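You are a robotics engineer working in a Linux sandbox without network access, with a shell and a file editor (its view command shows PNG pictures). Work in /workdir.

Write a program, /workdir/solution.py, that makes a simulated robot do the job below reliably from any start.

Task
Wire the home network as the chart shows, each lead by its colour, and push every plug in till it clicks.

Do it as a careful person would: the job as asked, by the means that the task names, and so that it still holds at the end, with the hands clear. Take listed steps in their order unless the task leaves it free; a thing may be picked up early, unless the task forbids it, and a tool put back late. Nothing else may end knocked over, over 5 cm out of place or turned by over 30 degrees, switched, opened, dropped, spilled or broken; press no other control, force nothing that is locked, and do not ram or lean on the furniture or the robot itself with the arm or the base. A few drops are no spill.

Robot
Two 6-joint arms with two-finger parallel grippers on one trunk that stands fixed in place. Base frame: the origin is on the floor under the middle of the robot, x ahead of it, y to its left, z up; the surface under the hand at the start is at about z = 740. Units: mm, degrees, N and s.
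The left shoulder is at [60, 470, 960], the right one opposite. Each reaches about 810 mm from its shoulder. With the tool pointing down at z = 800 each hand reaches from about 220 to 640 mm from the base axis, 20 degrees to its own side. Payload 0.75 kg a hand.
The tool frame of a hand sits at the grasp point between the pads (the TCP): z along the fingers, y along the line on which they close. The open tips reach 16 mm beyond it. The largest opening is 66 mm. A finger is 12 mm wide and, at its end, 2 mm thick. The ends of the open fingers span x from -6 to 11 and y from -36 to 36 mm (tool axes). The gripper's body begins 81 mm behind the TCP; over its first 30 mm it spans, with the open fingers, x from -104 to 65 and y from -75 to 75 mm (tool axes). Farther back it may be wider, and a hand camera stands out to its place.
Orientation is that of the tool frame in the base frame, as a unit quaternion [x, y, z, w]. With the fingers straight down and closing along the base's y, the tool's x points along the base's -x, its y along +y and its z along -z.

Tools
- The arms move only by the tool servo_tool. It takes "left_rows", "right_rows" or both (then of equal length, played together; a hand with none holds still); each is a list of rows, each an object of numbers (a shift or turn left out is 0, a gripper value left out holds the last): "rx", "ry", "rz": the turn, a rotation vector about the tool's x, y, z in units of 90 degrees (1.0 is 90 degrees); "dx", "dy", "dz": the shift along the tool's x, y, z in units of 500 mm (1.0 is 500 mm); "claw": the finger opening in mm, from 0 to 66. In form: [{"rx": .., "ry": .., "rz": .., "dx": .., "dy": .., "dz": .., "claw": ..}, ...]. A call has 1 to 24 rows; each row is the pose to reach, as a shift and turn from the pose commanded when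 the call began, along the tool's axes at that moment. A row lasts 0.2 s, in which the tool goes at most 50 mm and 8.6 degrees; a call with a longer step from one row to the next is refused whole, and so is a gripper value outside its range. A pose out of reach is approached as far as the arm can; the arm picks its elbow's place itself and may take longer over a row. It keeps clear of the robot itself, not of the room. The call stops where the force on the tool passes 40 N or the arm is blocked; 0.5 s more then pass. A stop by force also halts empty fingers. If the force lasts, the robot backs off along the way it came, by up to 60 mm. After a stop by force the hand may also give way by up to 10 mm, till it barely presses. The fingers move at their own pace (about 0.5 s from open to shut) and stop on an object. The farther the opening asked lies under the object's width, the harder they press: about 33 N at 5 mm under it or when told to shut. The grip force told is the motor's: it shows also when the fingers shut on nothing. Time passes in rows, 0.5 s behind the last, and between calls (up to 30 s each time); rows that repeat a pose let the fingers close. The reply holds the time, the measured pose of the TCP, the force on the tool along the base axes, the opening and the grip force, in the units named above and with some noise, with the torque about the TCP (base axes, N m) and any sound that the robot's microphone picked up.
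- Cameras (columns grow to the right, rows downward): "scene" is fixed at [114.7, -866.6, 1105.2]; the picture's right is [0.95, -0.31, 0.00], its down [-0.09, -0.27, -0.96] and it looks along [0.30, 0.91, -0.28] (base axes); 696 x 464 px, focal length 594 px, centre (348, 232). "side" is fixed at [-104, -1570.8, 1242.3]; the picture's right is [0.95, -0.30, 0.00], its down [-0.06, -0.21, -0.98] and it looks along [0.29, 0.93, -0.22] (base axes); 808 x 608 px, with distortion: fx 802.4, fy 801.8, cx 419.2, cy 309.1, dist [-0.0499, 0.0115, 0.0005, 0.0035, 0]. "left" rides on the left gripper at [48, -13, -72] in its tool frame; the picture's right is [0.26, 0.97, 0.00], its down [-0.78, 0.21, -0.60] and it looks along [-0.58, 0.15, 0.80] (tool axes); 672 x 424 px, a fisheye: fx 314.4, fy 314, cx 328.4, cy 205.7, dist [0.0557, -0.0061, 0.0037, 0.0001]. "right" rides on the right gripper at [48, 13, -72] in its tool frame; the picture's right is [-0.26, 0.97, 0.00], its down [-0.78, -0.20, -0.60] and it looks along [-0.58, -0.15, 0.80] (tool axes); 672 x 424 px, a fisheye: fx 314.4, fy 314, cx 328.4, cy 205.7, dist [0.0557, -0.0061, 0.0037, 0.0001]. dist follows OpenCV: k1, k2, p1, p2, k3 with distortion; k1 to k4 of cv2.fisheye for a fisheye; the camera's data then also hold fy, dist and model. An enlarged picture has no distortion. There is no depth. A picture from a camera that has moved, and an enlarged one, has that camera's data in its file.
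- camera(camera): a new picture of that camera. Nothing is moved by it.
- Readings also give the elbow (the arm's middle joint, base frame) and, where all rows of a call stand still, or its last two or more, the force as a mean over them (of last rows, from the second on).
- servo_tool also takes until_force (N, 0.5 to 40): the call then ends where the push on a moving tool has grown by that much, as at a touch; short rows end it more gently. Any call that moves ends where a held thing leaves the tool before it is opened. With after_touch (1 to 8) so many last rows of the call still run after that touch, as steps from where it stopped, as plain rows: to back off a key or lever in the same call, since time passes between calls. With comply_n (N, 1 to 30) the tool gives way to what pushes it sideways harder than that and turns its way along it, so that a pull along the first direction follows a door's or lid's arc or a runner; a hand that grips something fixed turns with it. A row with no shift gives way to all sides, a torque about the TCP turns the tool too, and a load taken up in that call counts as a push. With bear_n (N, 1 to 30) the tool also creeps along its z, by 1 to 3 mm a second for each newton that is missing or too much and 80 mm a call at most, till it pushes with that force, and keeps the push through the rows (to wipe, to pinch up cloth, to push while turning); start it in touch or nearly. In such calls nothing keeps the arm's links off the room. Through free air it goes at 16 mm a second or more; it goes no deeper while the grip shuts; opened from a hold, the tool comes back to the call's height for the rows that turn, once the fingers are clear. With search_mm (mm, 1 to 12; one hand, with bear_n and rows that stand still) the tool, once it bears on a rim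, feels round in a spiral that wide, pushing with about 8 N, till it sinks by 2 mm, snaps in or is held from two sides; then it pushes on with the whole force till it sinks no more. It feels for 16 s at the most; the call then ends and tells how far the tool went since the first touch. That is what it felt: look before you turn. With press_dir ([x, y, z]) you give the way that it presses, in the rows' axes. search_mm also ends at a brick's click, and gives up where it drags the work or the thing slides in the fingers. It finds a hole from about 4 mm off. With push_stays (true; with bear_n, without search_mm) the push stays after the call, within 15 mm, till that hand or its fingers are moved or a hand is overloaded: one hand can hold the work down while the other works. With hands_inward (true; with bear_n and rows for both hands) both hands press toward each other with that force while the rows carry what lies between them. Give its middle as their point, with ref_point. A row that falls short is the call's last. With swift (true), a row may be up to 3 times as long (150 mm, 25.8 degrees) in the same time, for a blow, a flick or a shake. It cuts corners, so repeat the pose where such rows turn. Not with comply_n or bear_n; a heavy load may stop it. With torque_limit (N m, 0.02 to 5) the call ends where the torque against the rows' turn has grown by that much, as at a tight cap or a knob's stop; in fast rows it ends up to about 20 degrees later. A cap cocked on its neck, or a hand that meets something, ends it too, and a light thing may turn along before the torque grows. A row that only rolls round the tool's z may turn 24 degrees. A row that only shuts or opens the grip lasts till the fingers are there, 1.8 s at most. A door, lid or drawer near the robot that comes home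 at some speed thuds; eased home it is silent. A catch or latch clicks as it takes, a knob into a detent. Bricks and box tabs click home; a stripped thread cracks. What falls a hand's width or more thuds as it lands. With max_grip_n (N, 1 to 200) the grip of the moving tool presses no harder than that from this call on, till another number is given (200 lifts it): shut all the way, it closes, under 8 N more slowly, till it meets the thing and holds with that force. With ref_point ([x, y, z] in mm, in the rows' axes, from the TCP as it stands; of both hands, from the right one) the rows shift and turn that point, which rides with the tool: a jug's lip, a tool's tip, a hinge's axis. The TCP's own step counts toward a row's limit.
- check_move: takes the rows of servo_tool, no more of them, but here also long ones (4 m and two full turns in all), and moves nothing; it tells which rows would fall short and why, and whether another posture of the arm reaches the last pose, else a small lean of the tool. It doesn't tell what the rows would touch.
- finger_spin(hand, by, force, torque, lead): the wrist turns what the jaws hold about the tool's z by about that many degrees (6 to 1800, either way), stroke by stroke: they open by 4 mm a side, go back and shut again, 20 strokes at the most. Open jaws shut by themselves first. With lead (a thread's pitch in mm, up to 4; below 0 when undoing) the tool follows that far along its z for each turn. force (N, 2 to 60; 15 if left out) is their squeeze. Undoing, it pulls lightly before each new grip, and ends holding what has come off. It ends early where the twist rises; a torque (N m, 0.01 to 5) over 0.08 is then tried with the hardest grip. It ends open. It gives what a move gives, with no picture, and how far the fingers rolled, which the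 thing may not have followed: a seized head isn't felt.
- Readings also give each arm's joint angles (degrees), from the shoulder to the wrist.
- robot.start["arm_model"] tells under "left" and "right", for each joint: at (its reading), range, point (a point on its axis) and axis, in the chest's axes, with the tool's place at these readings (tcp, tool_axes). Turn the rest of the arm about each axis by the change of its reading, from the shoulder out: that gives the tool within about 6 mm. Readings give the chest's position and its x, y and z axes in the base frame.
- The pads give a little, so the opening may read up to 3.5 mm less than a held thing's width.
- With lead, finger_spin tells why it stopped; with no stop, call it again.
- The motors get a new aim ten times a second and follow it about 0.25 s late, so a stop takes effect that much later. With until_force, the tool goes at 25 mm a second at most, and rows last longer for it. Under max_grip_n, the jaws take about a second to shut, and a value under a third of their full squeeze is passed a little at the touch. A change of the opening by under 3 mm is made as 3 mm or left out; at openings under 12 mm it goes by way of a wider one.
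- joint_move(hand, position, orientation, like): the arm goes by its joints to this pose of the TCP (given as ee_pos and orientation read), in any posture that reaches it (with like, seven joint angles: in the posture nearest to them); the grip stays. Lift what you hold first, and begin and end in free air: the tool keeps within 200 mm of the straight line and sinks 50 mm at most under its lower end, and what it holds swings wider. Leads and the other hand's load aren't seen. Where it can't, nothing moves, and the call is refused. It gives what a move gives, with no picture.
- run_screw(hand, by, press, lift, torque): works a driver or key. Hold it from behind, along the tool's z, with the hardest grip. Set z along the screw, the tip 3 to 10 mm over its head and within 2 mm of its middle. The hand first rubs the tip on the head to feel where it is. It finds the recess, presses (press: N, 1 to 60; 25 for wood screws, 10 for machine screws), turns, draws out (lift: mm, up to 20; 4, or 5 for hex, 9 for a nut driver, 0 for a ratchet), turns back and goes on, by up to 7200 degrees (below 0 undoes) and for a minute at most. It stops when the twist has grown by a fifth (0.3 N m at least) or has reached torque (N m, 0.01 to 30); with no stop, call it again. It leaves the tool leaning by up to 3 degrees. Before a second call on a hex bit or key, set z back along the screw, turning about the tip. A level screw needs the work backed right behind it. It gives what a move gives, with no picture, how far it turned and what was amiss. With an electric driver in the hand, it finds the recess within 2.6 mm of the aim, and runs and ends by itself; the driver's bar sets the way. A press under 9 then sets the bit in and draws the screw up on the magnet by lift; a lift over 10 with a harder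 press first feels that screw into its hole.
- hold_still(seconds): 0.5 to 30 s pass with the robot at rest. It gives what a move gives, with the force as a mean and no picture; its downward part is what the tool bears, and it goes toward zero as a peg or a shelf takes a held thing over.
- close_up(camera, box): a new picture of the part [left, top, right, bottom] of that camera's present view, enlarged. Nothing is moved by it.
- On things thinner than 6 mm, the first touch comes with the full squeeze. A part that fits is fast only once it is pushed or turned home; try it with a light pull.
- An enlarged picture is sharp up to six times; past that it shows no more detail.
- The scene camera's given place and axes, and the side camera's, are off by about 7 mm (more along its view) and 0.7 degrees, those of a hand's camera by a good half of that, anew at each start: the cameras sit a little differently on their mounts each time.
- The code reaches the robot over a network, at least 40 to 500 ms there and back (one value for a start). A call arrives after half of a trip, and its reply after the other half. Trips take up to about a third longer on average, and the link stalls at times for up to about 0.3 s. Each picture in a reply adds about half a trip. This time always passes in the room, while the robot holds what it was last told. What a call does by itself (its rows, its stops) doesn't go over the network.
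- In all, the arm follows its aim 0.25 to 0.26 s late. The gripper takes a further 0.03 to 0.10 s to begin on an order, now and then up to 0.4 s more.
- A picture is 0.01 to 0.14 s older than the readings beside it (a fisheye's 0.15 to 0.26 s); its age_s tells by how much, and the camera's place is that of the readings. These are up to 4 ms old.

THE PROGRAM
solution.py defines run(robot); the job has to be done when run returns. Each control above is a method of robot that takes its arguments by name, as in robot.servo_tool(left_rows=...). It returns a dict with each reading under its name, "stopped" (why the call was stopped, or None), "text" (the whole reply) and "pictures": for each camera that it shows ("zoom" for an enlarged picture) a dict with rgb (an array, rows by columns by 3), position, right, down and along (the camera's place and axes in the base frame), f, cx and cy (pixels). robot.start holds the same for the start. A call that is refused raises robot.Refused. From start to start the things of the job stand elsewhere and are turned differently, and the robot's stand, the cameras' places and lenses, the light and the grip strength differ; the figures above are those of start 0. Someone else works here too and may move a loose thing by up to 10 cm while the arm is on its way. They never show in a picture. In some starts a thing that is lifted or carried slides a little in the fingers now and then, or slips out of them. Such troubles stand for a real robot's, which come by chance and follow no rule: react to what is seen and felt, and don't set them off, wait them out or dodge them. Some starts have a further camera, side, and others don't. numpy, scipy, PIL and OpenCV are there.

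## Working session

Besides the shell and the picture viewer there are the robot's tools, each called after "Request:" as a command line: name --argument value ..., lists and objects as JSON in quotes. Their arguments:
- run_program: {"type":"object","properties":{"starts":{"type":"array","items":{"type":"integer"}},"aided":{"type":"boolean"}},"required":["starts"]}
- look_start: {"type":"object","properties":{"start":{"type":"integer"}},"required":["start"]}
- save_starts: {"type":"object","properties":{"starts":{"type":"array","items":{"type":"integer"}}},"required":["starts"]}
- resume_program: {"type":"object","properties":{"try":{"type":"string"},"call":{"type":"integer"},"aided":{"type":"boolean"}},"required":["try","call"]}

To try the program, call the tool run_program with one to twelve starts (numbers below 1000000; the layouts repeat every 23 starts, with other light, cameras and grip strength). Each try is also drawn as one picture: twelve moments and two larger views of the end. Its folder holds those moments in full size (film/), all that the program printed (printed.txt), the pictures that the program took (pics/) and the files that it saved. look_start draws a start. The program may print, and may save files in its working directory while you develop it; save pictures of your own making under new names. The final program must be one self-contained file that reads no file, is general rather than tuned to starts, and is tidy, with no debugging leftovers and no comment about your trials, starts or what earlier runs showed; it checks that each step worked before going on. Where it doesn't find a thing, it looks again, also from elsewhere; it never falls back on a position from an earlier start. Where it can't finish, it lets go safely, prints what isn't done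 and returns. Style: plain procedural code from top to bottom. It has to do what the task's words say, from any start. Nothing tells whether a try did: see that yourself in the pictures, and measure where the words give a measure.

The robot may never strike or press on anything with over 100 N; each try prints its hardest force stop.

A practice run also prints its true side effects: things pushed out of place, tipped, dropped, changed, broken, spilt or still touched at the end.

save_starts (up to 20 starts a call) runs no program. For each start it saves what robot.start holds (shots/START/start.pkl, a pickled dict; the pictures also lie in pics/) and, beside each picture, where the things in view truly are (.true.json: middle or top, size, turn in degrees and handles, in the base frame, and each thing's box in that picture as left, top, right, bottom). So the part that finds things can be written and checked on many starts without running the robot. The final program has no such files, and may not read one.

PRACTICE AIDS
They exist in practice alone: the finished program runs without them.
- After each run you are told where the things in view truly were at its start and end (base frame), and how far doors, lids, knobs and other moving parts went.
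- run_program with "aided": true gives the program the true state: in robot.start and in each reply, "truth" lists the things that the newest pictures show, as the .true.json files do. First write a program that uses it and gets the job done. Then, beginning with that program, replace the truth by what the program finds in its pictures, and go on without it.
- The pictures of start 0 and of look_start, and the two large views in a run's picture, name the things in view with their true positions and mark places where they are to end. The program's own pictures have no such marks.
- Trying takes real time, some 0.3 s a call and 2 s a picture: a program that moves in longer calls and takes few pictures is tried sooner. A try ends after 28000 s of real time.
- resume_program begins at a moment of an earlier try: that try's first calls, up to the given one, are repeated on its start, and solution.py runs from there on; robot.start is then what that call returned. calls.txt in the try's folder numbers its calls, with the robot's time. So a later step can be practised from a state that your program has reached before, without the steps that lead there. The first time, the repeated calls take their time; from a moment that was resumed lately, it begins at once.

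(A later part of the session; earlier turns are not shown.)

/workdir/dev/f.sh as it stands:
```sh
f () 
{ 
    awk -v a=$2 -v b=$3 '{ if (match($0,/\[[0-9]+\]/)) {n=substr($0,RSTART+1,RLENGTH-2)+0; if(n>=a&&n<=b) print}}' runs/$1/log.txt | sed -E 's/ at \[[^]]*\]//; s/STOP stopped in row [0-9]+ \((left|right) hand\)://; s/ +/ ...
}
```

```bash
cd /workdir; source dev/f.sh; ls runs/027_start17; g(){ f $1 $2 $3 175 | grep -v "unload\|held True\|look pic"; echo; }; g 027_start17 686 712;  g 027_start28 566 580; g 027_start28 640 680
```

```text
calls.txt
film
film.png
log.pkl
log.txt
pics
printed.txt
solution.py
 [686] . l d [ 7.6 0. -0.1] nose [ 1.6 240.3 33.3] [0.2 0.4 0.1] F [-11. 2.7 6.2] gap 13.9 
 [687] . l d [ 3.4 0. -0. ] nose [ 3. 240. 32.6] [0.3 0.7 0.4] F [-13.5 3.2 8.6] gap 13.9 
 [687] < enter True
 [687] > push_home left
 [688] . l d [1.6 2.8 3.1] nose [ 3. 240.1 32.6] [ 0.4 1. -0.3] F [-11.6 3. 5.4] gap 13.9 
 [689] . l d [7.1 3.8 7.9] nose [ 2.9 240.1 32.8] [ 0.8 1.9 -0.7] F [-10.8 -0.5 -6.1] gap 13.9 
 [690] . l d [-0.1 2.4 -4.4] nose [ 4.2 239.9 32.5] [0.1 1.1 0.8] F [-15.4 -0.3 3.5] gap 13.9 
 [691] . l d [ 6.7 -0.4 8.1] nose [ 4.2 239.9 32.6] [ 0.5 1.2 -0. ] F [-14.3 -0.1 -2.8] gap 13.9 
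 [692] . l d [-12.9 -4.1 -11.4] nose [ 5.6 240.3 31.6] [ 0.1 -0.5 0.7] F [-10.4 -0.2 9. ] gap 13.9 
 [693] . l d [-3.3 -5.1 2.8] nose [ 5.4 240.2 31.8] [ 0.3 -0.7 0.8] F [-3.4 -1.1 1.9] gap 13.9 
 [693] < push_home False
 [694] . l d [-27.4 -0.3 -0.1] nose [-19.3 242.9 31.8] [ 0.3 -0.8 1.4] F [ 2.8 -0.6 -2.7] gap 13.9 
 [695] . l d [-0.6 -2.1 1.6] nose [-20.5 238. 41.7] [-0.7 -1. -0.3] F [-3. 0. 0.6] gap 13.9 
 [696] . l d [ 0.8 1.7 -8.3] nose [-19.4 238.1 34.4] [-0.8 -1.1 -0.3] F [-2.2 1.6 -0.3] gap 13.9 
 [697] . l d [-0.4 1.6 -0.9] nose [-20.3 240.5 32.9] [ 0. -0.1 -0.1] F [-2.5 1. 0.2] gap 13.9 
 [699] < fit_to_insert True
 [699] > enter left 0 1
 [700] . l d [12.7 0.9 1.3] nose [ -7.2 242.4 32.2] [-0. 1.6 -0.7] F [-2.9 0.2 1.3] gap 13.9 
 [701] . l d [ 3.8 -0.6 1.3] nose [ -3.6 241.8 34.8] [-0. 1.6 -0.7] F [-2.8 0.3 0.8] gap 13.9 
 [702] . l d [ 8.6 0. -0.1] nose [ 1.4 240. 34. ] [ 0.1 2.2 -0.7] F [-8.6 3.3 4.2] gap 13.9 
 [703] . l d [ 3.6 0. -0. ] nose [ 3.1 239.8 33. ] [ 0.1 2.5 -0.7] F [-13.7 2.1 7.5] gap 13.9 
 [703] < enter True
 [703] > push_home left
 [704] . l d [0.5 1.3 2.2] nose [ 3.1 239.8 33.1] [ 0.2 2.6 -0.9] F [-10.9 2.2 5. ] gap 13.9 
 [705] . l d [7.2 2.8 8. ] nose [ 3.1 239.7 33.3] [ 0.6 3.7 -1.1] F [-10.9 -0.6 -3.8] gap 13.9 
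 [706] . l d [ 1.1 1.9 -2.3] nose [ 4.4 239.7 33.1] [ 0.1 3.1 -0.5] F [-15.6 1.6 4.1] gap 13.9 
 [707] . l d [7.4 2.4 8.2] nose [ 4.3 239.7 33.2] [ 0.3 3.1 -0.8] F [-15.3 -0.6 -2.7] gap 13.9 
 [708] . l d [ 2.9 2.1 -0.5] nose [ 4.4 239.7 33.3] [ 0.3 3.1 -1.1] F [-17.5 -0.6 -2.9] gap 13.9 
 [709] . l d [6.1 1.5 4.4] nose [ 4.6 239.8 33.2] [ 0.3 3.1 -1.2] F [-24. -0.2 -4.3] gap 13.9 
 [710] . l d [-0.7 2. -4.1] nose [ 6.7 239.9 33.4] [ 0.1 2.5 -0.5] F [-23.7 0.8 0.6] gap 13.9 
 [711] . l d [6.8 2.4 6.1] nose [ 6.9 239.8 33.4] [ 0.1 3.1 -1. ] F [-26.2 -0.1 -4.4] gap 13.9 
 [712] . l d [-0.1 2.4 -3.8] nose [ 9.1 239.9 33.2] [-0.1 2.4 -1. ] F [-27.9 -0.4 0.5] gap 13.9 ['heard: snap'] 

 [567] < fit_to_insert True
 [567] > enter right 3 0
 [568] . r d [3.6 2.3 1.7] nose [-7.5 23.7 33.3] [-0.1 -0. -1. ] F [-1.9 -4. 1.3] gap 13.9 
 [569] . r d [4.1 0.2 0.2] nose [-2.8 23.5 33.5] [ 0. -0. -0.9] F [-2.6 -4.1 1. ] gap 13.9 
 [570] . r d [ 7.8 0. -0. ] nose [ 2.5 27. 33.4] [ 0. 0.1 -0.6] F [-3.5 -4.7 1.6] gap 13.9 
 [570] < enter True
 [570] > push_home right
 [571] . r d [ 19.9 -16.4 -1.2] nose [ 2.3 31. 26.5] [-0.1 0.5 1.5] F [-6.2 0.8 1.1] gap 13.9 
 [572] . r d [17.7 -6.5 10.9] nose [ 2.3 32.4 28.6] [0.1 1.6 0.8] F [-17. -9.2 -1.4] gap 13.9 
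 [573] . r d [ 10. -18.2 -12.7] nose [ 2. 33.3 29.2] [ 1. -0.5 1.2] F [-17.3 0.5 0.1] gap 13.9 
 [574] . r d [ 6.7 -0.9 6.5] nose [ 2.5 32.7 29.4] [-0.4 0.5 0.2] F [-19.5 -4.1 -0.7] gap 13.9 
 [575] . r d [-38.1 20.6 -16.3] nose [ 3.2 23.6 29. ] [-0.2 -1.3 -3. ] F [-4. 1.6 2.9] gap 13.9 
 [575] < push_home False
 [576] . r d [-25.2 1.4 0. ] nose [ 0.5 0.8 22.6] [-0.1 -1.2 -6.3] F [2.7 3.5 4.1] gap 13.9 
 [577] . r d [-13.6 20.4 11. ] nose [-9. -1.5 17.5] [-1.2 -0.4 -5.5] F [-1.7 -1.9 1.1] gap 13.9 the force on the tool passed its limit at 40 N (the readings are from after the
 [577] < insert False
 [577] > put_down right <[-67. 10. 7.5] [0. 0. 0.]> 27.61
 [578] . r d [-34.5 4.4 16.6] nose [-43.7 6.2 19.7] [-1.1 0.2 0.2] F [ 1.9 4.3 -2.5] gap 13.9 
 [579] . r d [ 0.6 3.8 13.7] nose [-43.5 8.8 32.8] [-1.3 0.3 0.4] F [ 1. 2.1 -2.5] gap 13.9 
 [580] . r d [ 0.8 2.2 -24.4] nose [-41.2 13.5 25.3] [ 1. -0.5 -0.3] F [-2.4 -3.7 0.9] gap 13.9 

 [640] . l d [ 3.5 0. -0. ] nose [ 3.1 239.5 33.4] [-0.3 0.2 0.4] F [-17.3 8.4 10.6] gap 13.9 
 [640] < enter True
 [640] > push_home left
 [641] . l d [1.9 7.4 2.3] nose [ 3.2 239.4 33.1] [-0.2 0.4 -0.4] F [-13.5 1.9 9.5] gap 13.9 
 [642] . l d [6.5 0.6 9.4] nose [ 2.8 239.3 33.4] [-0. 1. -0.6] F [-9. 2. -6.2] gap 13.9 
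 [643] . l d [ 4. 10. -5.7] nose [ 4. 238.8 33.2] [-0.6 0. -0. ] F [-19.8 1.3 6.6] gap 13.9 
 [644] . l d [ 6. -0.6 9.4] nose [ 3.6 239. 33.5] [ 0. 1.1 -0.4] F [-14.6 0. -8.1] gap 13.9 
 [645] . l d [-18.8 -6.4 -18.6] nose [ 4.3 239.2 33.4] [-1.1 -1.4 0.8] F [-5.9 -1.1 9.4] gap 13.9 
 [646] . l d [-1.2 -8.3 7.8] nose [ 3.8 239.4 33.8] [-0.9 -1.1 1. ] F [ 4.1 -3.8 -8.2] gap 13.9 
 [647] . l d [-2.6 -1.7 -5.9] nose [ 4.2 239.5 33.7] [-0.9 -1.4 1.5] F [-4.3 1.6 2.3] gap 13.9 
 [647] < push_home False
 [648] . l d [-26.2 -0.3 0.2] nose [-20.2 246.2 23.3] [-0.2 -0.8 2.1] F [ 1.9 -2.9 -1.7] gap 13.9 
 [649] . l d [ 0.2 -5.2 10.1] nose [-21.8 236.7 42.3] [-0.6 -0.5 0. ] F [-2.3 1.9 0.6] gap 13.9 
 [650] . l d [ 1.9 3.2 -9.1] nose [-19.8 240.6 34. ] [-0.5 -0.7 -0.1] F [-2. 1.4 0.9] gap 13.9 
 [652] < fit_to_insert True
 [652] > enter left 0 1
 [653] . l d [12.5 1.1 0.1] nose [ -7.2 240.4 34.2] [-0.6 -1. 0.1] F [-2.8 1.9 0.2] gap 13.9 
 [654] . l d [3.8 1.3 0.1] nose [ -3.7 241.3 33.9] [-0.6 -1. 0.1] F [-2.2 1.7 0.6] gap 13.9 
 [655] . l d [1.1 0.6 0.3] nose [ -2.5 242.2 34.9] [-0.6 -1. 0.1] F [-2.9 1.6 0.4] gap 13.9 
 [656] . l d [ 7.5 -0. -0. ] nose [ 0.9 239.7 34. ] [-0.5 -0.8 -0. ] F [-9.2 4.4 4.8] gap 13.9 
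 [657] . l d [ 4.1 0. -0. ] nose [ 2.5 239.5 33.9] [-0.4 -0.5 0.3] F [-13.5 6.2 7.6] gap 13.9 
 [657] < enter True
 [657] > push_home left
 [658] . l d [2.8 6.6 1.8] nose [ 2.5 239.3 33.6] [-0.1 -0.2 -0.7] F [-12.7 3.4 7.8] gap 13.9 
 [659] . l d [8. 3.5 9.3] nose [ 2.4 239.3 33.7] [-0.4 0.3 -0.7] F [-11.4 1.9 0.2] gap 13.9 
 [660] . l d [5.1 6.7 0. ] nose [ 2.7 239.1 33.8] [-0.2 0.3 -0.4] F [-15.9 0.7 -2.4] gap 13.9 
 [661] . l d [4.3 3.4 2.1] nose [ 4.1 239.2 34. ] [-0.8 -0.3 0.7] F [-18.1 -0.9 -3.9] gap 13.9 
 [662] . l d [-20.6 -10.9 -15.7] nose [ 4.8 239.4 34. ] [-1.3 -3. 1.4] F [-9. -1.2 9.1] gap 13.9 
 [663] . l d [ -4.6 -10.1 5.7] nose [ 4.5 239.7 34.3] [-1. -2.8 1.6] F [ 4.5 -3.3 -6.7] gap 13.9 
 [664] . l d [-1.1 -1.1 -4.1] nose [ 4.6 239.8 34.3] [-1.1 -3.1 2. ] F [ 2.4 -1.2 -2.9] gap 13.9 
 [664] < push_home False
 [665] . l d [-26.5 -0.5 0.3] nose [-21.9 245.3 25.8] [-0.8 -2.3 3. ] F [ 3.6 -1.1 -2.6] gap 13.9 
 [666] . l d [ 9.3 -4.6 8. ] nose [-14.6 236.6 42.9] [-0.6 -0.6 -0.2] F [-2.4 1.2 0.8] gap 13.9 
 [667] . l d [ 1.7 3.2 -9.6] nose [-13.6 240.5 32.1] [-0.6 -0.6 -0.2] F [-2.4 2.2 0.8] gap 13.9 
 [669] < fit_to_insert True
 [669] > enter left 0 2
 [670] . l d [ 6.8 -0.2 1.5] nose [ -5.6 239.3 34.4] [-0.6 -0.1 -0.4] F [-2.2 1.9 0.4] gap 13.9 
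 [671] . l d [2.4 0.6 0.1] nose [ -3.9 240.3 34.9] [-0.6 -0.1 -0.4] F [-2.9 2.4 0.9] gap 13.9 
 [672] . l d [ 8.9 0.1 -0.1] nose [ 1.3 240. 34.4] [-0.5 0.4 0.2] F [-12. 6.5 8.1] gap 13.9 
 [673] . l d [ 3.7 0. -0. ] nose [ 2.9 239.4 33.6] [-0.5 0.6 0.3] F [-16.1 6.3 11.1] gap 13.9 
 [673] < enter True
 [673] > push_home left
 [674] . l d [2.2 4.4 4.1] nose [ 2.8 239.3 33.5] [-0.2 0.9 -0.4] F [-13.1 5.2 8.1] gap 13.9 
 [675] . l d [8.7 6. 8.6] nose [ 2.6 239.1 33.8] [ 0.3 1.6 -1.1] F [-11.4 1.8 -4.8] gap 13.9 
 [676] . l d [ 2.3 8. -5.5] nose [ 4.3 238.9 33.1] [-0.9 0.3 0.1] F [-20.8 2.6 8.4] gap 13.9 
 [677] . l d [5.7 1. 8.5] nose [ 4.3 239.2 33.7] [-0.3 1.5 -0.6] F [-13. -0.3 -8.5] gap 13.9 
 [678] . l d [ 3.6 7. -4.8] nose [ 6.7 238.9 33.6] [-0.6 0.3 -0.1] F [-16.4 -2.3 -4.1] gap 13.9 ['heard: snap'] 
 [679] . l d [-19.8 -12.6 -14.4] nose [ 7.5 239.6 34. ] [-1.1 -2.2 1.2] F [-8.6 -1. 10.6] gap 13.9 
 [680] . l d [ -3.1 -10.1 7.7] nose [ 6.9 239.8 34.3] [-0.9 -1.8 1.6] F [ 5.8 -3.1 -10. ] gap 13.9 
```

```bash
cd /workdir && ls && wc -l src/*.py dev/debug.py && cat build.sh && cat src/g_work.py
```

```text
__pycache__
build.sh
dev
pics
runs
shots
solution.py
src
start0
viz
  133 src/a_geom.py
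   61 src/b_finger.py
  186 src/c_row.py
   21 src/d_colour.py
  194 src/e_plug.py
  281 src/f_arm.py
  361 src/g_work.py
  239 src/h_plan.py
  298 src/i_run.py
  109 dev/debug.py
 1883 total
#!/bin/sh
cd /workdir; cat src/[a-z]_*.py > solution.py
[ "$1" = final ] || cat dev/debug.py >> solution.py
python3 -m py_compile solution.py
PITCHES = (20, 25, 30, 35, 40)
BEST_GRIP = {"along": -3.0, "tip": 1.5, "opening": 30.0}
PLUG_GAP = 14.35
CORD_GRIP = {"along": 0.0, "tip": -0.5, "opening": 24.0}


def heading(pose):
    return float(np.degrees(np.arctan2(pose[0][1, 0], pose[0][0, 0])))


def level(pose):
    return turn(Z * heading(pose)), np.r_[pose[1][:2], BODY_HALF]


def grip_pose(grip, pitch, backward=False):
    """The tool in the frame of a plug that it grips: the pads' middle at along, their lowest corner at tip."""
    s, c = np.sin(np.radians(pitch)), np.cos(np.radians(pitch))
    ahead = (11 * s - 3.9 * c) * (-1 if backward else 1)
    height = grip["tip"] - BODY_HALF + 16.2 * c + max(8.7 * s, -0.9 * s)
    return tool_axes(pitch, 180 * backward), np.array([grip["along"] - ahead, 0, height])


def hover_pose(tool):
    """Where the hand looks at a plug from before it goes down to this tool pose."""
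    return tool[0], tool[1] + 55 * Z + 22 * unit(tool[0][:, 0] * [1, 1, 0])


def seated(socket):
    return np.eye(3), SOCKETS[socket] - BODY_FRONT * X


def crowding(views, plug, grip):
    """The share of the room that a grip needs which other leads and plugs take up."""
    inner = grip["opening"] / 2
    beside = [[x * (5.5 + 0.2 * (z - grip["tip"])), side * y, z - BODY_HALF]
              for side in (-1, 1) for x in np.linspace(-1, 1, 5) for z in (grip["tip"] + 3, 12, 17)
              for y in np.linspace(BODY_HALF + 2.5, inner + 2 + 0.3 * z, 4)]
    above = [[x, y, BODY_HALF + 2] for x in np.linspace(-8, 8, 7) for y in (-5, 0, 5)]
    P = np.array(beside + above) + grip["along"] * X
    taken = np.full(len(P), np.inf)
    for view in views:
        local = chain(inverse(plug["pose"]), view["camera"])
        uv = project(view["pic"], local, P)
        others = np.max([sample(view["soft"][c], uv[None])[0] for c in COLOURS[1:] if c != plug["colour"]], axis=0)
        if plug["colour"] != "white":
            own = sample(view["soft"][plug["colour"]], uv[None])[0]
            inside = meets_plug(local[1], P - 2 * np.sign(P) * Y) | meets_plug(local[1], P)
            others = np.maximum(others, own * ~inside)
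        seen = in_view(view["mask"], uv)
        taken[seen] = np.minimum(taken[seen], others[seen] > 0.35)
    return float(np.where(np.isinf(taken), 0.1, taken).mean())


def choose_grip(views, plug):
    """The grip that meets the least of other leads, and what it costs."""
    options = []
    for along, dislike in ((-3, 0), (-0.5, 0.2), (-6, 0.2), (-9, 0.8), (3, 1.4), (7, 1.6), (-14, 2.2), (13, 2.5), (-18, 3.5)):
        for tip in (1.5, 5.5):
            for opening in (30.0, 22.0):
                grip = {"along": float(along), "tip": tip, "opening": opening}
                options.append((25 * crowding(views, plug, grip) + dislike + 0.5 * (tip > 2) + 0.2 * (opening < 25), grip))
    return min(options, key=lambda option: option[0])


def fit_loose(view, colour, pose):
    """A loose plug's pose in a close view. It may lie flat, or rolled or propped up by a cord."""
    best, share = fit_plug([view], colour, pose, level(pose), np.array([5, 5, 1.5, 5, 4, 8]), (2.0, 1.2, 0.7, 0.7))
    if share < 0.8:
        sight = unit(pose[1] - view["camera"][1])
        for roll, tilt, lift in ((0, 0, 4), (-22, 0, 2), (22, 0, 2), (-40, 0, 3), (40, 0, 3), (0, 15, 5), (0, -15, 5), (0, 0, 10)):
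            start = level(pose)[0] @ turn([roll, tilt, 0]), level(pose)[1] + sight * lift / sight[2]
            other = fit_plug([view], colour, start, start, np.array([6, 6, 5, 15, 12, 12]), (3.0, 2.0, 1.2, 0.7, 0.7))
            if other[1] > share + 0.08 and other[0][1][2] > BODY_HALF - 2:
                best, share = other
    return best


def hover_over(hand, plug, pitch, backward, filled):
    """Look at a plug from just above it. Gives it as it is now seen, or None where it is no longer there."""
    colour, pose = plug["colour"], plug["pose"]
    for attempt in range(2):
        hover = hover_pose(chain(level(pose), grip_pose(BEST_GRIP, pitch, backward)))
        if not np.isfinite(strain(hand, hover)) or not travel(hand, hover, FREE_HEIGHT, 7):
            return None
        wide, close = (hand_view(hand, pic) for pic in look(hand, filled, around=pose[1], size=150)[0])
        near = [f for view in (close, wide) for f in find_plugs(view, colour)
                if f["score"] > 0.45 and f["share"] > 0.25 and np.linalg.norm(f["pose"][1] - pose[1]) < 35]
        if not near:
            return None
        found = max(near, key=lambda f: f["score"] + f["share"] - np.linalg.norm(f["pose"][1] - pose[1]) / 40)["pose"]
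        if attempt or np.linalg.norm(found[1] - pose[1]) < 12 and abs(heading(chain(inverse(pose), found))) < 15:
            return {"colour": colour, "pose": fit_loose(close, colour, found), "views": [wide]}
        pose = found


def sink(hand, place):
    """Lower the tool straight down to a place, or till it bears. False where it was stopped."""
    if not swing(hand, place + 1.5 * Z - tool_pose(hand)[1], np.zeros(3), 38 * Z):
        return False
    for _ in range(2):
        above = tool_pose(hand)[1][2] - place[2]
        if above > 1.0 and not bears(hand) and not nudge(hand, -min(above, 5) * Z):
            return False
    unload(hand)
    return True


def close_on(hand, colour, pose, tool, opening):
    """Bring the open fingers down to a tool pose, with a last look at the plug on the way, and shut them on it."""
    R, p = tool
    if not np.isfinite(strain(hand, tool)):
        return False
    set_fingers(hand, opening)
    if not approach(hand, (R, p + 22 * Z), 22 * Z, 1.5):
        return False
    close = hand_view(hand, take_picture(hand, pose[1], 180))
    again, share = fit_plug([close], colour, pose, pose, np.array([2.5, 2.5, 0.7, 3, 2, 3]), (3.0, 1.5, 0.7, 0.7))
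    if share < 0.35 or not sink(hand, p + (again[1] - pose[1]) * [1, 1, 0]):
        return False
    expected = chain(inverse(tool_pose(hand)), again)
    set_fingers(hand, 0)
    if not 5.5 < hand["gap"] < 21:
        set_fingers(hand, opening)
        return False
    hand["held"], hand["colour"] = square_in_fingers(expected), colour
    return True


def pull_cord(hand, colour, pose, pitch, backward, pull, filled):
    """Grip the cord that runs along the table under a pose, draw it by pull and let it go. True where it was held."""
    grip = grip_pose(CORD_GRIP, pitch, backward)
    if not travel(hand, hover_pose(chain(pose, grip)), FREE_HEIGHT, 7):
        return False
    view = hand_view(hand, look(hand, filled)[0][0])
    y = np.arange(-25.0, 26)
    across = np.stack(np.broadcast_arrays(np.arange(-6.0, 7, 2)[:, None], y, 3 - BODY_HALF), -1)
    shown = sample(view["soft"][colour], project(view["pic"], chain(inverse(pose), view["camera"]), across)) > 0.3
    merit = gaussian_filter1d(shown.mean(0), 2) - abs(y) / 150
    R, p = chain(pose, (grip[0], grip[1] + y[merit.argmax()] * Y))
    set_fingers(hand, CORD_GRIP["opening"])
    if merit.max() < 0.2 or not (approach(hand, (R, p + 22 * Z), 22 * Z, 2.5) and sink(hand, p)):
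        return False
    set_fingers(hand, 0)
    held = 1 < hand["gap"] < 7
    if held:
        follow(hand, [np.r_[0.7 * pull[:2], 12, 0, 0, 0], np.r_[pull, 0, 0, 0]], 8, until_force=12)
        nudge(hand, Z * min(0, p[2] + 20 - tool_pose(hand)[1][2]), pace=12)
    let_go(hand, CORD_GRIP["opening"], np.zeros(3))
    return held


def pick_up(hand, plug, pitch, backward, filled):
    """Grip a plug and lift it. The plug's pose in the tool frame is then in hand["held"]."""
    seen = hover_over(hand, plug, pitch, backward, filled)
    if seen is None:
        return False
    pose = seen["pose"]
    grip = choose_grip(seen["views"], seen)[1]
    R, p = level(pose)
    tool = chain((R, p + max(pose[1][2] - BODY_HALF - 1, 0) * Z), grip_pose(grip, pitch, backward))
    if not close_on(hand, plug["colour"], pose, tool, grip["opening"]):
        return False
    out = R[:, 0] * (-25 if grip["along"] < -4 and hand["gap"] < PLUG_GAP else 0)
    return follow(hand, [np.r_[out + 14 * Z, 0, 0, 0], np.r_[out + 36 * Z, 0, 0, 0]], 12)


def carries_cord(hand):
    """Whether another lead is caught between the fingers, beside the held plug or on it."""
    pic = take_picture(hand, held_pose(hand)[1], 170)
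    measure_held(hand, pic)
    view = hand_view(hand, pic)
    top = np.array([[x, y, BODY_HALF] for x in range(-13, 12, 2) for y in range(-5, 6, 2)], float)
    uv = project(pic, chain(inverse(hand["held"]), hand["mount"]), top)
    others = np.max([sample(view["soft"][c], uv[None])[0] for c in COLOURS[1:] if c != hand["colour"]], axis=0)
    return hand["gap"] > PLUG_GAP or (others > 0.35).mean() > 0.12


def square_in_fingers(held):
    """The nearest pose with the plug midway between the pads and its sides flat on them."""
    x = unit(held[0][:, 0] * [1, 0, 1])
    y = Y * np.sign(held[0][1, 1])
    return np.c_[x, y, np.cross(x, y)], held[1] * [1, 0, 1]


def measure_held(hand, pic):
    """Fit the held plug in an enlarged picture, trying other poses where it has slipped. True where it was found."""
    view, colour = dict(hand_view(hand, pic), camera=hand["mount"]), hand["colour"]
    prior = square_in_fingers(hand["held"])

    def fit(start, doubt, reaches, bonus):
        held, share = fit_plug([view], colour, start, start, np.array(doubt), reaches)
        return share + plug_score(view, colour, held, np.zeros((1, 3)))[0] + bonus, share, held

    fits = [fit(prior, [1.5, 0.3, 1.0, 1, 3, 1], (2.0, 1.0, 0.6, 0.6), 0.25)]
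    if fits[0][1] < (0.55 if colour == "white" else 0.8):
        fits += [fit(chain(prior, (turn(Y * tilt), X * along)), [4.5, 0.3, 3, 1, 12, 1], (3.0, 2.0, 1.0, 0.6, 0.6), 0)
                 for tilt in (-35, -22, -10, 0, 10, 22) for along in (-4, 0, 4)]
    _, share, held = max(fits, key=lambda fit: fit[0])
    if share > 0.45:
        hand["held"] = held
    return share > 0.45


def held_pose(hand):
    return chain(tool_pose(hand), hand["held"])


def for_plug(hand, pose):
    """The tool pose that brings the held plug to a pose."""
    return chain(pose, inverse(hand["held"]))


def nose(hand):
    R, p = held_pose(hand)
    return p + NOSE_TIPS[hand["colour"]] * R[:, 0]


def fit_to_insert(hand, socket):
    """Whether the plug is held well enough, and so that the fingers stay clear of the device."""
    R, p = tool = for_plug(hand, seated(socket))
    front = np.linspace([-0.9, 0, 16.2], [-29, 0, -60], 30) @ R.T + p
    top = next(top for y0, y1, top in CASES if y0 < SOCKETS[socket, 1] < y1)
    lowest = min(front[0, 2], (R @ [8.7, 0, 16.2] + p)[2])
    return (12.5 < hand["gap"] < 15.5 and front[front[:, 2] < top, 0].max() < -3.5 and front[0, 0] > -18
            and lowest < SOCKET_Z and np.isfinite(strain(hand, tool)))


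def line_up(hand, aim):
    """Bring the nose just in front of a point on the fronts, each time from straight ahead of it."""
    for gap in (6.0, 3.0) + (2.5,) * 7:
        error = aim - gap * X - nose(hand)
        if gap < 3 and abs(error[0]) < 2 and np.linalg.norm(error[1:]) < 0.7:
            break
        if not swing(hand, error * [0.9, 0.7, 0.6], np.zeros(3), -28 * X):
            return False
    return True


def enter(hand, socket, attempt):
    """Slide the nose into the mouth of a socket. True once it is in.

    On the rim the nose slips down and away from the shoulder, so it is aimed a little above the mouth and short of it.
    """
    away = np.clip(2.2 * unit(outward(hand))[1], -1, 1)
    short, above, sideways = ((1.0, 0.6, 0), (2.2, 1.4, 0), (1.2, 1.6, -1.0), (2.2, 0.6, 1.0))[attempt]
    if not line_up(hand, SOCKETS[socket] + [0, sideways - short * away, above]):
        return False
    for _ in range(2):
        nudge(hand, X * (5 - nose(hand)[0]), pace=2)
        if nose(hand)[0] > 2.2 or np.linalg.norm(nose(hand) - SOCKETS[socket]) > 3.5:
            break
    if nose(hand)[0] < 2.2 and attempt > 1:
        send(hand, [{}] * 6, bear_n=10, search_mm=4, press_dir=(X @ tool_pose(hand)[0]).tolist())
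    return nose(hand)[0] > 2.2 and np.linalg.norm((nose(hand) - SOCKETS[socket])[1:]) < 3.5


def push_home(hand):
    """Push the held plug straight into its socket, step by step harder and rocking it lightly, till it clicks."""
    straight = held_pose(hand)[0]
    for step, force in enumerate((10, 14, 17, 20, 23, 26, 28, 30, 31, 31, 31, 31)):
        if hand["clicked"] or hand["gap"] < 10 or step > 3 and nose(hand)[0] < 4.2:
            break
        wanted = np.array([-force, 0, 2.5 * (-1) ** step])
        spin = np.clip(angles(straight @ held_pose(hand)[0].T), -3, 3)
        nudge(hand, 0.75 * give(hand, np.clip(hand["force"] - wanted, -9, 9)), spin, pace=4)
    unload(hand)
    return hand["clicked"]


def scout(hand, socket, pitch, filled):
    """Take a fix in front of a socket while the open fingers still leave a wide view of the row."""
    R, p = chain(seated(socket), grip_pose(BEST_GRIP, pitch))
    for back, above in ((55, 25), (75, 45)):
        if travel(hand, (R, p + [-back, 0, above]), FREE_HEIGHT, 8) and look(hand, filled, around=SOCKETS[socket])[1]:
            break


def insert(hand, socket, filled):
    """Carry the held plug to a socket and push it in. True once it has clicked, or else sticks in the socket."""
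    def before(gap, above=0.0):
        return for_plug(hand, (np.eye(3), SOCKETS[socket] + [-NOSE_TIPS[hand["colour"]] - gap, 0, above]))

    if not travel(hand, before(45, 28), CARRY_HEIGHT, 8, 25):
        return False
    pics, located = look(hand, filled, around=held_pose(hand)[1], size=170)
    if not (measure_held(hand, pics[1]) and fit_to_insert(hand, socket)):
        return False
    for attempt in range(4):
        if not approach(hand, before(13 + 7 * (attempt % 2) * (not located)), -28 * X, 2.0):
            return False
        pics, located = look(hand, filled, around=(held_pose(hand)[1] + SOCKETS[socket]) / 2)
        if not (measure_held(hand, pics[1]) and fit_to_insert(hand, socket)):
            return False
        if np.linalg.norm(angles(held_pose(hand)[0])) > 2 and not approach(hand, before(13), -28 * X, 2.0):
            return False
        hand["clicked"] = False
        entered = enter(hand, socket, attempt)
        if entered and (push_home(hand) or nose(hand)[0] > 6):
            return True
        unload(hand)
        if hand["gap"] < 10 or not nudge(hand, -X * (max(nose(hand)[0], 0) + 22), pace=6):
            return entered
    return False


def let_go(hand, opening, back):
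    """Open the fingers, draw them back a little and lift them clear; open them wide where a cord clings to them."""
    unload(hand)
    set_fingers(hand, opening)
    hand["held"] = None
    follow(hand, [np.r_[back + 4 * Z, 0, 0, 0], np.r_[back + 60 * Z, 0, 0, 0]], 10)
    if hand["force"][2] < -5.5:
        nudge(hand, -30 * Z, pace=10)
        set_fingers(hand, 66)
        nudge(hand, 40 * Z, pace=10)


def put_down(hand, spot, height):
    """Carry the held plug at a height to a pose on the table and leave it there. False where the way was barred."""
    R, p = for_plug(hand, spot)
    lowest = min((R @ [x, 0, 16.2])[2] for x in (-0.9, 8.7)) + p[2]
    p = p + Z * max(1.0, 2.0 - lowest)
    if not travel(hand, (R, p + 25 * Z), height, 6, 25):
        return False
    go(hand, (R, p), 2.0, 3, 10)
    let_go(hand, 28, np.zeros(3))
    return True


def seat_pitch(hand, socket):
    return min(PITCHES, key=lambda pitch: socket_cost(hand, socket, pitch))


def view_seat(hand, socket, colour, filled):
    """Look at a socket from above. Gives the pose of the plug in it, or None where it holds none."""
    home = seated(socket)
    seen = []
    for back, aside, height in ((30, 0, 85), (45, 15, 85), (60, 30, 120)):
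        place = home[1] + [-back, aside * hand["side"], height]
        travel(hand, (tool_axes(seat_pitch(hand, socket)), place), FREE_HEIGHT, 8)
        pics, located = look(hand, filled, around=home[1], size=150)
        view = hand_view(hand, pics[1])
        pose, share = max((fit_plug([view], colour, (home[0], home[1] - out * X), home, np.array([6, 1, 0.5, 2, 3, 2]),
                                    (4, 2, 1, 0.7, 0.7)) for out in (0, 4, 8)), key=lambda fit: fit[1])
        if located and share > 0.6 and is_home(pose):
            return pose
        if share > 0.4:
            seen.append((located + share, pose))
    return max(seen, key=lambda fit: fit[0], default=(0, None))[1]


def is_home(pose):
    return pose[1][0] > -BODY_FRONT - 2.0


def push_again(hand, socket, colour, pose):
    """Grip a plug that stands a little out of its socket and push it home."""
    if close_on(hand, colour, pose, chain((np.eye(3), pose[1]), grip_pose(BEST_GRIP, seat_pitch(hand, socket))), 26):
        hand["clicked"] = False
        push_home(hand)
    let_go(hand, 32, -18 * X)
```

```bash
cd /workdir && cat src/i_run.py
```

```text
MOST_DRAGS = 6


def is_plug(found):
    return found["score"] > 0.5 and found["share"] > 0.3 and found["score"] + found["share"] > 1.1


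def survey(hands, filled, closely):
    """Look over the table from above. Gives the views."""
    places = [(290, 40, 1000, 3), (300, 170, 1000, -12), (290, 310, 1000, 0)]
    if closely:
        places += [(330, 90, 920, 5), (270, 180, 930, -8), (370, 260, 920, 0), (340, 420, 940, 0), (260, 430, 960, -8)]
    views = []
    for hand in hands:
        for pose in (lookout(hand, *place) for place in places):
            if np.isfinite(strain(hand, pose)):
                travel(hand, pose, FREE_HEIGHT, 15, 45)
                pics, located = look(hand, filled, least=60)
                views.append(dict(hand_view(hand, pics[0]), located=located))
        park(hand)
    return views


def loose_plugs(views, colour):
    """The plugs of a colour that lie on the table, the surest first."""
    found = [dict(f, view=view, merit=f["score"] + f["share"] + 0.3 * view["located"]
                  - np.linalg.norm(f["pose"][1] - view["camera"][1]) / 600)
             for view in views for f in find_plugs(view, colour) if is_plug(f)]
    plugs = []
    for f in sorted(found, key=lambda f: -f["merit"]):
        if all(np.linalg.norm(f["pose"][1] - plug["pose"][1]) > (16 if f["view"] is plug["view"] else 35) for plug in plugs):
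            plugs.append(f)
    return plugs


def check_seat(hands, job, socket):
    """Make sure that a socket's plug is home: push it again where it stands out. False where it is gone."""
    hand = min(hands, key=lambda hand: socket_cost(hand, socket, seat_pitch(hand, socket)))
    colour = next(colour for colour, sockets in job["wiring"].items() if socket in sockets)
    park(hands[hand is hands[0]])
    pose = view_seat(hand, socket, colour, job["filled"])
    for _ in range(2):
        if pose is not None and not is_home(pose):
            push_again(hand, socket, colour, pose)
            pose = view_seat(hand, socket, colour, job["filled"])
    if pose is None:
        job["filled"].remove(socket)
    job["doubtful"][socket] = pose is not None and not is_home(pose)
    return pose is not None


def take_stock(hands, job, closely):
    """Find the loose plugs and give each its socket, so that no lead crosses itself."""
    views = survey(hands, job["filled"], closely)
    plugs, ends = {}, job["ends"]
    for colour, sockets in job["wiring"].items():
        found = loose_plugs(views, colour)
        if sum(f["score"] + f["share"] > 1.5 for f in found) > len(set(sockets) - set(job["filled"])):
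            for socket in set(sockets) & set(job["filled"]):
                check_seat(hands, job, socket)
            for hand in hands:
                park(hand)
        free = [socket for socket in sockets if socket not in job["filled"]]
        found = sorted(found[:len(free)], key=lambda f: -f["pose"][1][1])
        if len(found) == 1:
            free.sort(key=lambda socket: np.linalg.norm(ends[socket, :2] - found[0]["pose"][1][:2]))
        for socket, plug in zip(free, found):
            plugs[socket] = plug
            ends[socket] = *plug["pose"][1][:2], heading(plug["pose"])
    ends[job["filled"]] = HOMES[job["filled"]]
    return plugs, views


def lead_paths(job, views):
    """Where each lead lies."""
    grid = np.stack(np.broadcast_arrays(np.arange(-300.0, -25, 3)[:, None], np.arange(-600.0, 500, 3)[None], 5.0), -1)
    shown = np.zeros((len(COLOURS),) + grid.shape[:2], bool)
    for view in views:
        uv, near = project(view["pic"], view["camera"], grid), abs(grid[..., 1] - view["camera"][1][1]) < 200
        shown |= [near & (sample(lead.astype(np.uint8), uv, cv2.INTER_NEAREST, 0) > 0) for lead in lead_pixels(view)]
    first = [job["wiring"][colour][0] for colour in COLOURS]
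    paths = lead_path(job["ends"][first], job["ends"][job["mate"][first]])
    return np.array([traced(path, as_complex(grid[cells])) for path, cells in zip(paths, shown)])


def ways_to_grip(hands, pose):
    """The ways (cost, hand, pitch, backward) in which a plug at this pose can be gripped."""
    ways = [(reach_cost(hand, pose, pitch, backward) + backward + abs(pitch - 22) / 50, hand, pitch, backward)
            for hand in hands for pitch in (-10, 0, 10) + PITCHES for backward in (False, True)]
    return [way for way in ways if np.isfinite(way[0])]


def way_to_socket(ways, socket, failures):
    """The best of the ways for plugging in; after a failure, one with another pitch."""
    liked = PITCHES[(1 + 2 * failures) % len(PITCHES)]
    ways = [(cost + socket_cost(hand, socket, pitch) + abs(pitch - liked) / 15 * (failures > 0), hand, pitch, backward)
            for cost, hand, pitch, backward in ways if pitch in PITCHES and not backward]
    return min(ways, key=lambda way: way[0], default=(np.inf, None, 0, False))


def way_to_spot(ways, spot, yaw):
    """The best of the ways for laying a plug on a spot, turned by about yaw; and the pose in which it then lies."""
    options = []
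    for off in (0, -20, 20, -45, 45, -80, 80, -120, 120):
        pose = pose_at([*spot[:2], yaw + off])
        options += [((cost + reach_cost(hand, pose, *grip) + abs(off) / 30, hand, *grip), pose) for cost, hand, *grip in ways]
    return min(options, key=lambda option: option[0][0], default=((np.inf, None, 0, False), None))


def present_state(hands, job, plugs, views):
    """The state that the plan starts from.

    weight scales what a plug's cover costs to what the views show around it; askew is what it costs in addition to
    take it from where it lies straight to its socket.
    """
    ends, count = job["ends"], len(HOMES)
    place = abs(as_complex(ends[:, None] - SPOTS)).argmin(1)
    place[job["filled"] + [-1]] = IN_SOCKET
    reach = np.where(place[:, None] == IN_SOCKET, np.inf, np.full((count, 2), 3.0))
    weight, askew, covered = np.ones(count), np.zeros(count), clutter(distances(as_complex(ends), job["paths"]), job["lead"])
    for k, plug in plugs.items():
        ways = ways_to_grip(hands, plug["pose"])
        reach[k] = [min([way[0] for way in ways if way[1] is hand] + [20]) for hand in hands]
        askew[k] = np.clip(way_to_socket(ways, k, 0)[0] - (reach[k] + job["lay"][k][-1]).min(), 0, 20)
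        weight[k] = min(0.4 + 0.7 * choose_grip([plug["view"]], plug)[0] / (covered[k] + 0.3), 3)
    return {"ends": ends, "place": place, "over": job["over"], "paths": job["paths"], "reach": reach,
            "weight": weight, "askew": askew, "cost": 0.0, "moves": np.zeros(0, int)}


def choose_move(hands, job, plugs, views):
    """The socket whose plug is moved next and the spot where it is laid (None for the socket itself), if any."""
    job["paths"], job["over"] = lead_paths(job, views), layering(views)
    delays = [min(0.7 * failures, 1.4) if k in plugs else np.inf for k, failures in enumerate(job["failures"])]
    moves = plan_moves(job, present_state(hands, job, plugs, views), delays)
    if not len(moves):
        return None
    socket, place = moves[0].tolist()
    return socket, None if place == IN_SOCKET else SPOTS[place]


def cord_run(job, socket):
    """A lead's path from one of its plugs on, and the length along it."""
    path = job["paths"][job["lead"][socket]][::1 if socket < job["mate"][socket] else -1]
    return path, np.r_[0, np.cumsum(abs(np.diff(path)))]


def trapped_plug(job, socket, spot):
    """Whether a plug has to be drawn out before this move: its socket, and up to what length its cord is held down."""
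    ends, over, lead, mate = job["ends"], job["over"], job["lead"][socket], job["mate"][socket]
    places = np.array([ends[socket], HOMES[socket] if spot is None else spot, ends[mate]])
    here, there, other = enclosed(as_complex(places), job["paths"])
    wound = over[:, lead] & over[lead] & (here == other)
    for end, above in ((socket, wound | over[:, lead] & (here != there)), (mate, wound)):
        path, run = cord_run(job, end)
        under = ((distances(path, job["paths"]) < 14) & above).any(1) & (run < 220)
        if under.any() and end not in job["filled"] + [len(SOCKETS)] and job["drags"][end] < MOST_DRAGS:
            return end, run[under].max()
    overhung = ends[socket, 0] > -38 and any(abs(ends[socket, 1] - SOCKETS[k, 1]) < 32 for k in job["filled"])
    return (socket, 0) if job["misses"][socket] > 1 or overhung and job["drags"][socket] < MOST_DRAGS else None


def drag_back(hands, job, socket, buried):
    """Draw a plug out by its cord, gripping that beyond the length that lies buried. True where it was drawn."""
    (path, run), lead, mate, options = cord_run(job, socket), job["lead"][socket], job["mate"][socket], []
    on_table = path.real > TABLE_EDGE + 10 + hands[0]["shift"][0]
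    for k in np.flatnonzero((run > max(45, buried + 15)) & (run < buried + 130) & on_table):
        ahead = np.angle(path[k - 1] - path[k + 1], deg=True)
        pose = pose_at([path[k].real, path[k].imag, ahead])
        ways = ways_to_grip(hands, pose)
        for off in (0, -35, 35, -60, 60):
            pull = -70 * turn(Z * (ahead + off))[:, 0] + min(12 + 0.8 * buried, 0.7 * run[k]) * Z
            crowded = clutter(distances(path[k] + np.array([0, as_complex(pull)]), job["paths"]), lead) @ [2, 0.5]
            dislike = crowded + abs(off) / 60 + run[k] / 60 + pull[0] / 70
            slack = run[-1] - run[k] - np.linalg.norm(pose[1] + pull - np.r_[job["ends"][mate, :2], SOCKET_Z])
            if pull[0] < 0 and (slack > 5 or mate not in job["filled"] + [len(SOCKETS)]):
                options += [(dislike + cost + reach_cost(hand, (pose[0], pose[1] + pull), *grip), hand, pose, *grip, pull)
                            for cost, hand, *grip in ways]
    cost, hand, *how = min(options, key=lambda option: option[0], default=(np.inf, None))
    job["drags"][socket] += 1 if np.isfinite(cost) else MOST_DRAGS / 2
    job["misses"][socket] = 0
    return np.isfinite(cost) and pull_cord(hand, COLOURS[lead], *how, job["filled"])


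def lay_aside(hand, job, socket, way, origin, within):
    """Lay the held plug on the clearest place within these distances of origin that keeps its lead in shape.

    It stays on its side of the leads that lie on its own, and out of the loop of one that it touches.
    """
    offsets = np.array([[a, b, 0] for a in (-1, -0.5, 0, 0.5, 1) for b in (-1, -0.5, 0, 0.5, 1)])
    places, lead = np.r_[origin[:2], 0] + within * offsets, job["lead"][socket]
    places[:, 0] = np.minimum(places[:, 0], SPOTS[:, 0].max())
    costs = clutter(distances(as_complex(places), job["paths"]), lead) + np.linalg.norm(offsets, axis=1) / 3
    costs += misfit(job, socket, places, job["ends"][job["mate"][socket]]) / 4
    costs += [min(reach_cost(hand, pose_at([*place[:2], origin[2]]), *way[2:]), 20) for place in places]
    lay = as_complex(job["ends"][socket, None])
    touched = (distances(lay, job["paths"]) < 16) & (np.arange(len(COLOURS)) != lead)
    wrong = enclosed(as_complex(places), job["paths"]) != enclosed(lay, job["paths"]) & ~touched
    costs += 2.5 * (wrong & (touched | job["over"][:, lead])).sum(1)
    put_down(hand, pose_at([*places[costs.argmin(), :2], origin[2]]), min(tool_pose(hand)[1][2], CARRY_HEIGHT))


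def move_plug(hands, job, plug, socket, spot):
    """Take a plug to its socket, or to a spot on the table. True where it got there."""
    ways, origin = ways_to_grip(hands, plug["pose"]), job["ends"][socket].copy()
    if spot is None:
        way = way_to_socket(ways, socket, job["failures"][socket])
    else:
        way, pose = way_to_spot(ways, spot, 0.7 * natural_heading(job, socket, spot, job["ends"][job["mate"][socket]]))
        job["visits"][socket] += 0.2 + np.exp(-(abs(as_complex(SPOTS - spot)) / 40) ** 2)
    cost, hand, pitch, backward = way
    job["misses"][socket] += 1
    if not np.isfinite(cost):
        return False
    if spot is None:
        scout(hand, socket, pitch, job["filled"])
    if not pick_up(hand, plug, pitch, backward, job["filled"]):
        return False
    if carries_cord(hand) and job["snags"][socket] < 4:
        job["snags"][socket] += 1
        lay_aside(hand, job, socket, way, origin + 20 * X, (10, 45, 0))
        return False
    job["misses"][socket] = 0
    if spot is not None:
        done = put_down(hand, pose, CARRY_HEIGHT)
        job["ends"][socket] = spot if done else origin
    else:
        done = insert(hand, socket, job["filled"])
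        if done:
            job["filled"].append(socket)
            let_go(hand, 32, -18 * X)
            return hand["clicked"] or check_seat(hands, job, socket)
        if np.linalg.norm(held_pose(hand)[1] - SOCKETS[socket]) < 95:
            origin = HOMES[socket] - 70 * X
    if not done and hand["gap"] > 3:
        lay_aside(hand, job, socket, way, origin, (30, 30, 0))
    return done


def clear_hands(hands):
    """Lower and release whatever is still held, and park both hands."""
    for hand in hands:
        if hand["held"] is not None and hand["gap"] > 3:
            place = held_pose(hand)[1]
            if nudge(hand, X * min(0, SPOTS[:, 0].max() - place[0]), pace=10):
                nudge(hand, Z * (BODY_HALF + 5 - place[2]), pace=10)
        if hand["held"] is not None or hand["gap"] < 18:
            let_go(hand, 28, np.zeros(3))
        park(hand)


def work_step(hands, job):
    """Look, then move one plug; or, once all are in, check them. True when nothing is left to do."""
    empty = [socket for socket in range(len(SOCKETS)) if socket not in job["filled"]]
    if not empty:
        return all([check_seat(hands, job, socket) for socket in range(len(SOCKETS))])
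    plugs, views = take_stock(hands, job, False)
    if sum(plug["score"] + plug["share"] > 1.3 for plug in plugs.values()) + len(job["filled"]) < len(SOCKETS):
        plugs, views = take_stock(hands, job, True)
    move = choose_move(hands, job, plugs, views)
    if move is None:
        socket = min(empty, key=lambda socket: job["drags"][socket])
        job["filled"].append(socket)
        job["failures"][socket] += 2
        if not check_seat(hands, job, socket):
            clear_hands(hands)
            drag_back(hands, job, socket, 0)
    elif trapped_plug(job, *move):
        drag_back(hands, job, *trapped_plug(job, *move))
    elif not move_plug(hands, job, plugs[move[0]], *move):
        job["failures"][move[0]] += 1
    return False


def run(robot):
    hands = [make_hand(robot, "right"), make_hand(robot, "left")]
    if not find_row(hands):
        print("Not done: the devices were not found, so nothing is plugged in.")
        return
    wiring = read_chart(hands)
    if wiring is None:
        print("Not done: the chart could not be read, so nothing is plugged in.")
        return
    job = make_job(hands, wiring)
    finished = False
    for _ in range(50):
        try:
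            clear_hands(hands)
            finished = work_step(hands, job)
        except robot.Refused as refusal:
            print("A step was refused:", refusal)
        if finished or sum(job["failures"]) > 14:
            break
    clear_hands(hands)
    for socket, name in enumerate(SOCKET_NAMES):
        if socket not in job["filled"]:
            print("Not done: no plug is in", name)
        elif job["doubtful"][socket]:
            print("Not done: the plug still stands out of", name)
```

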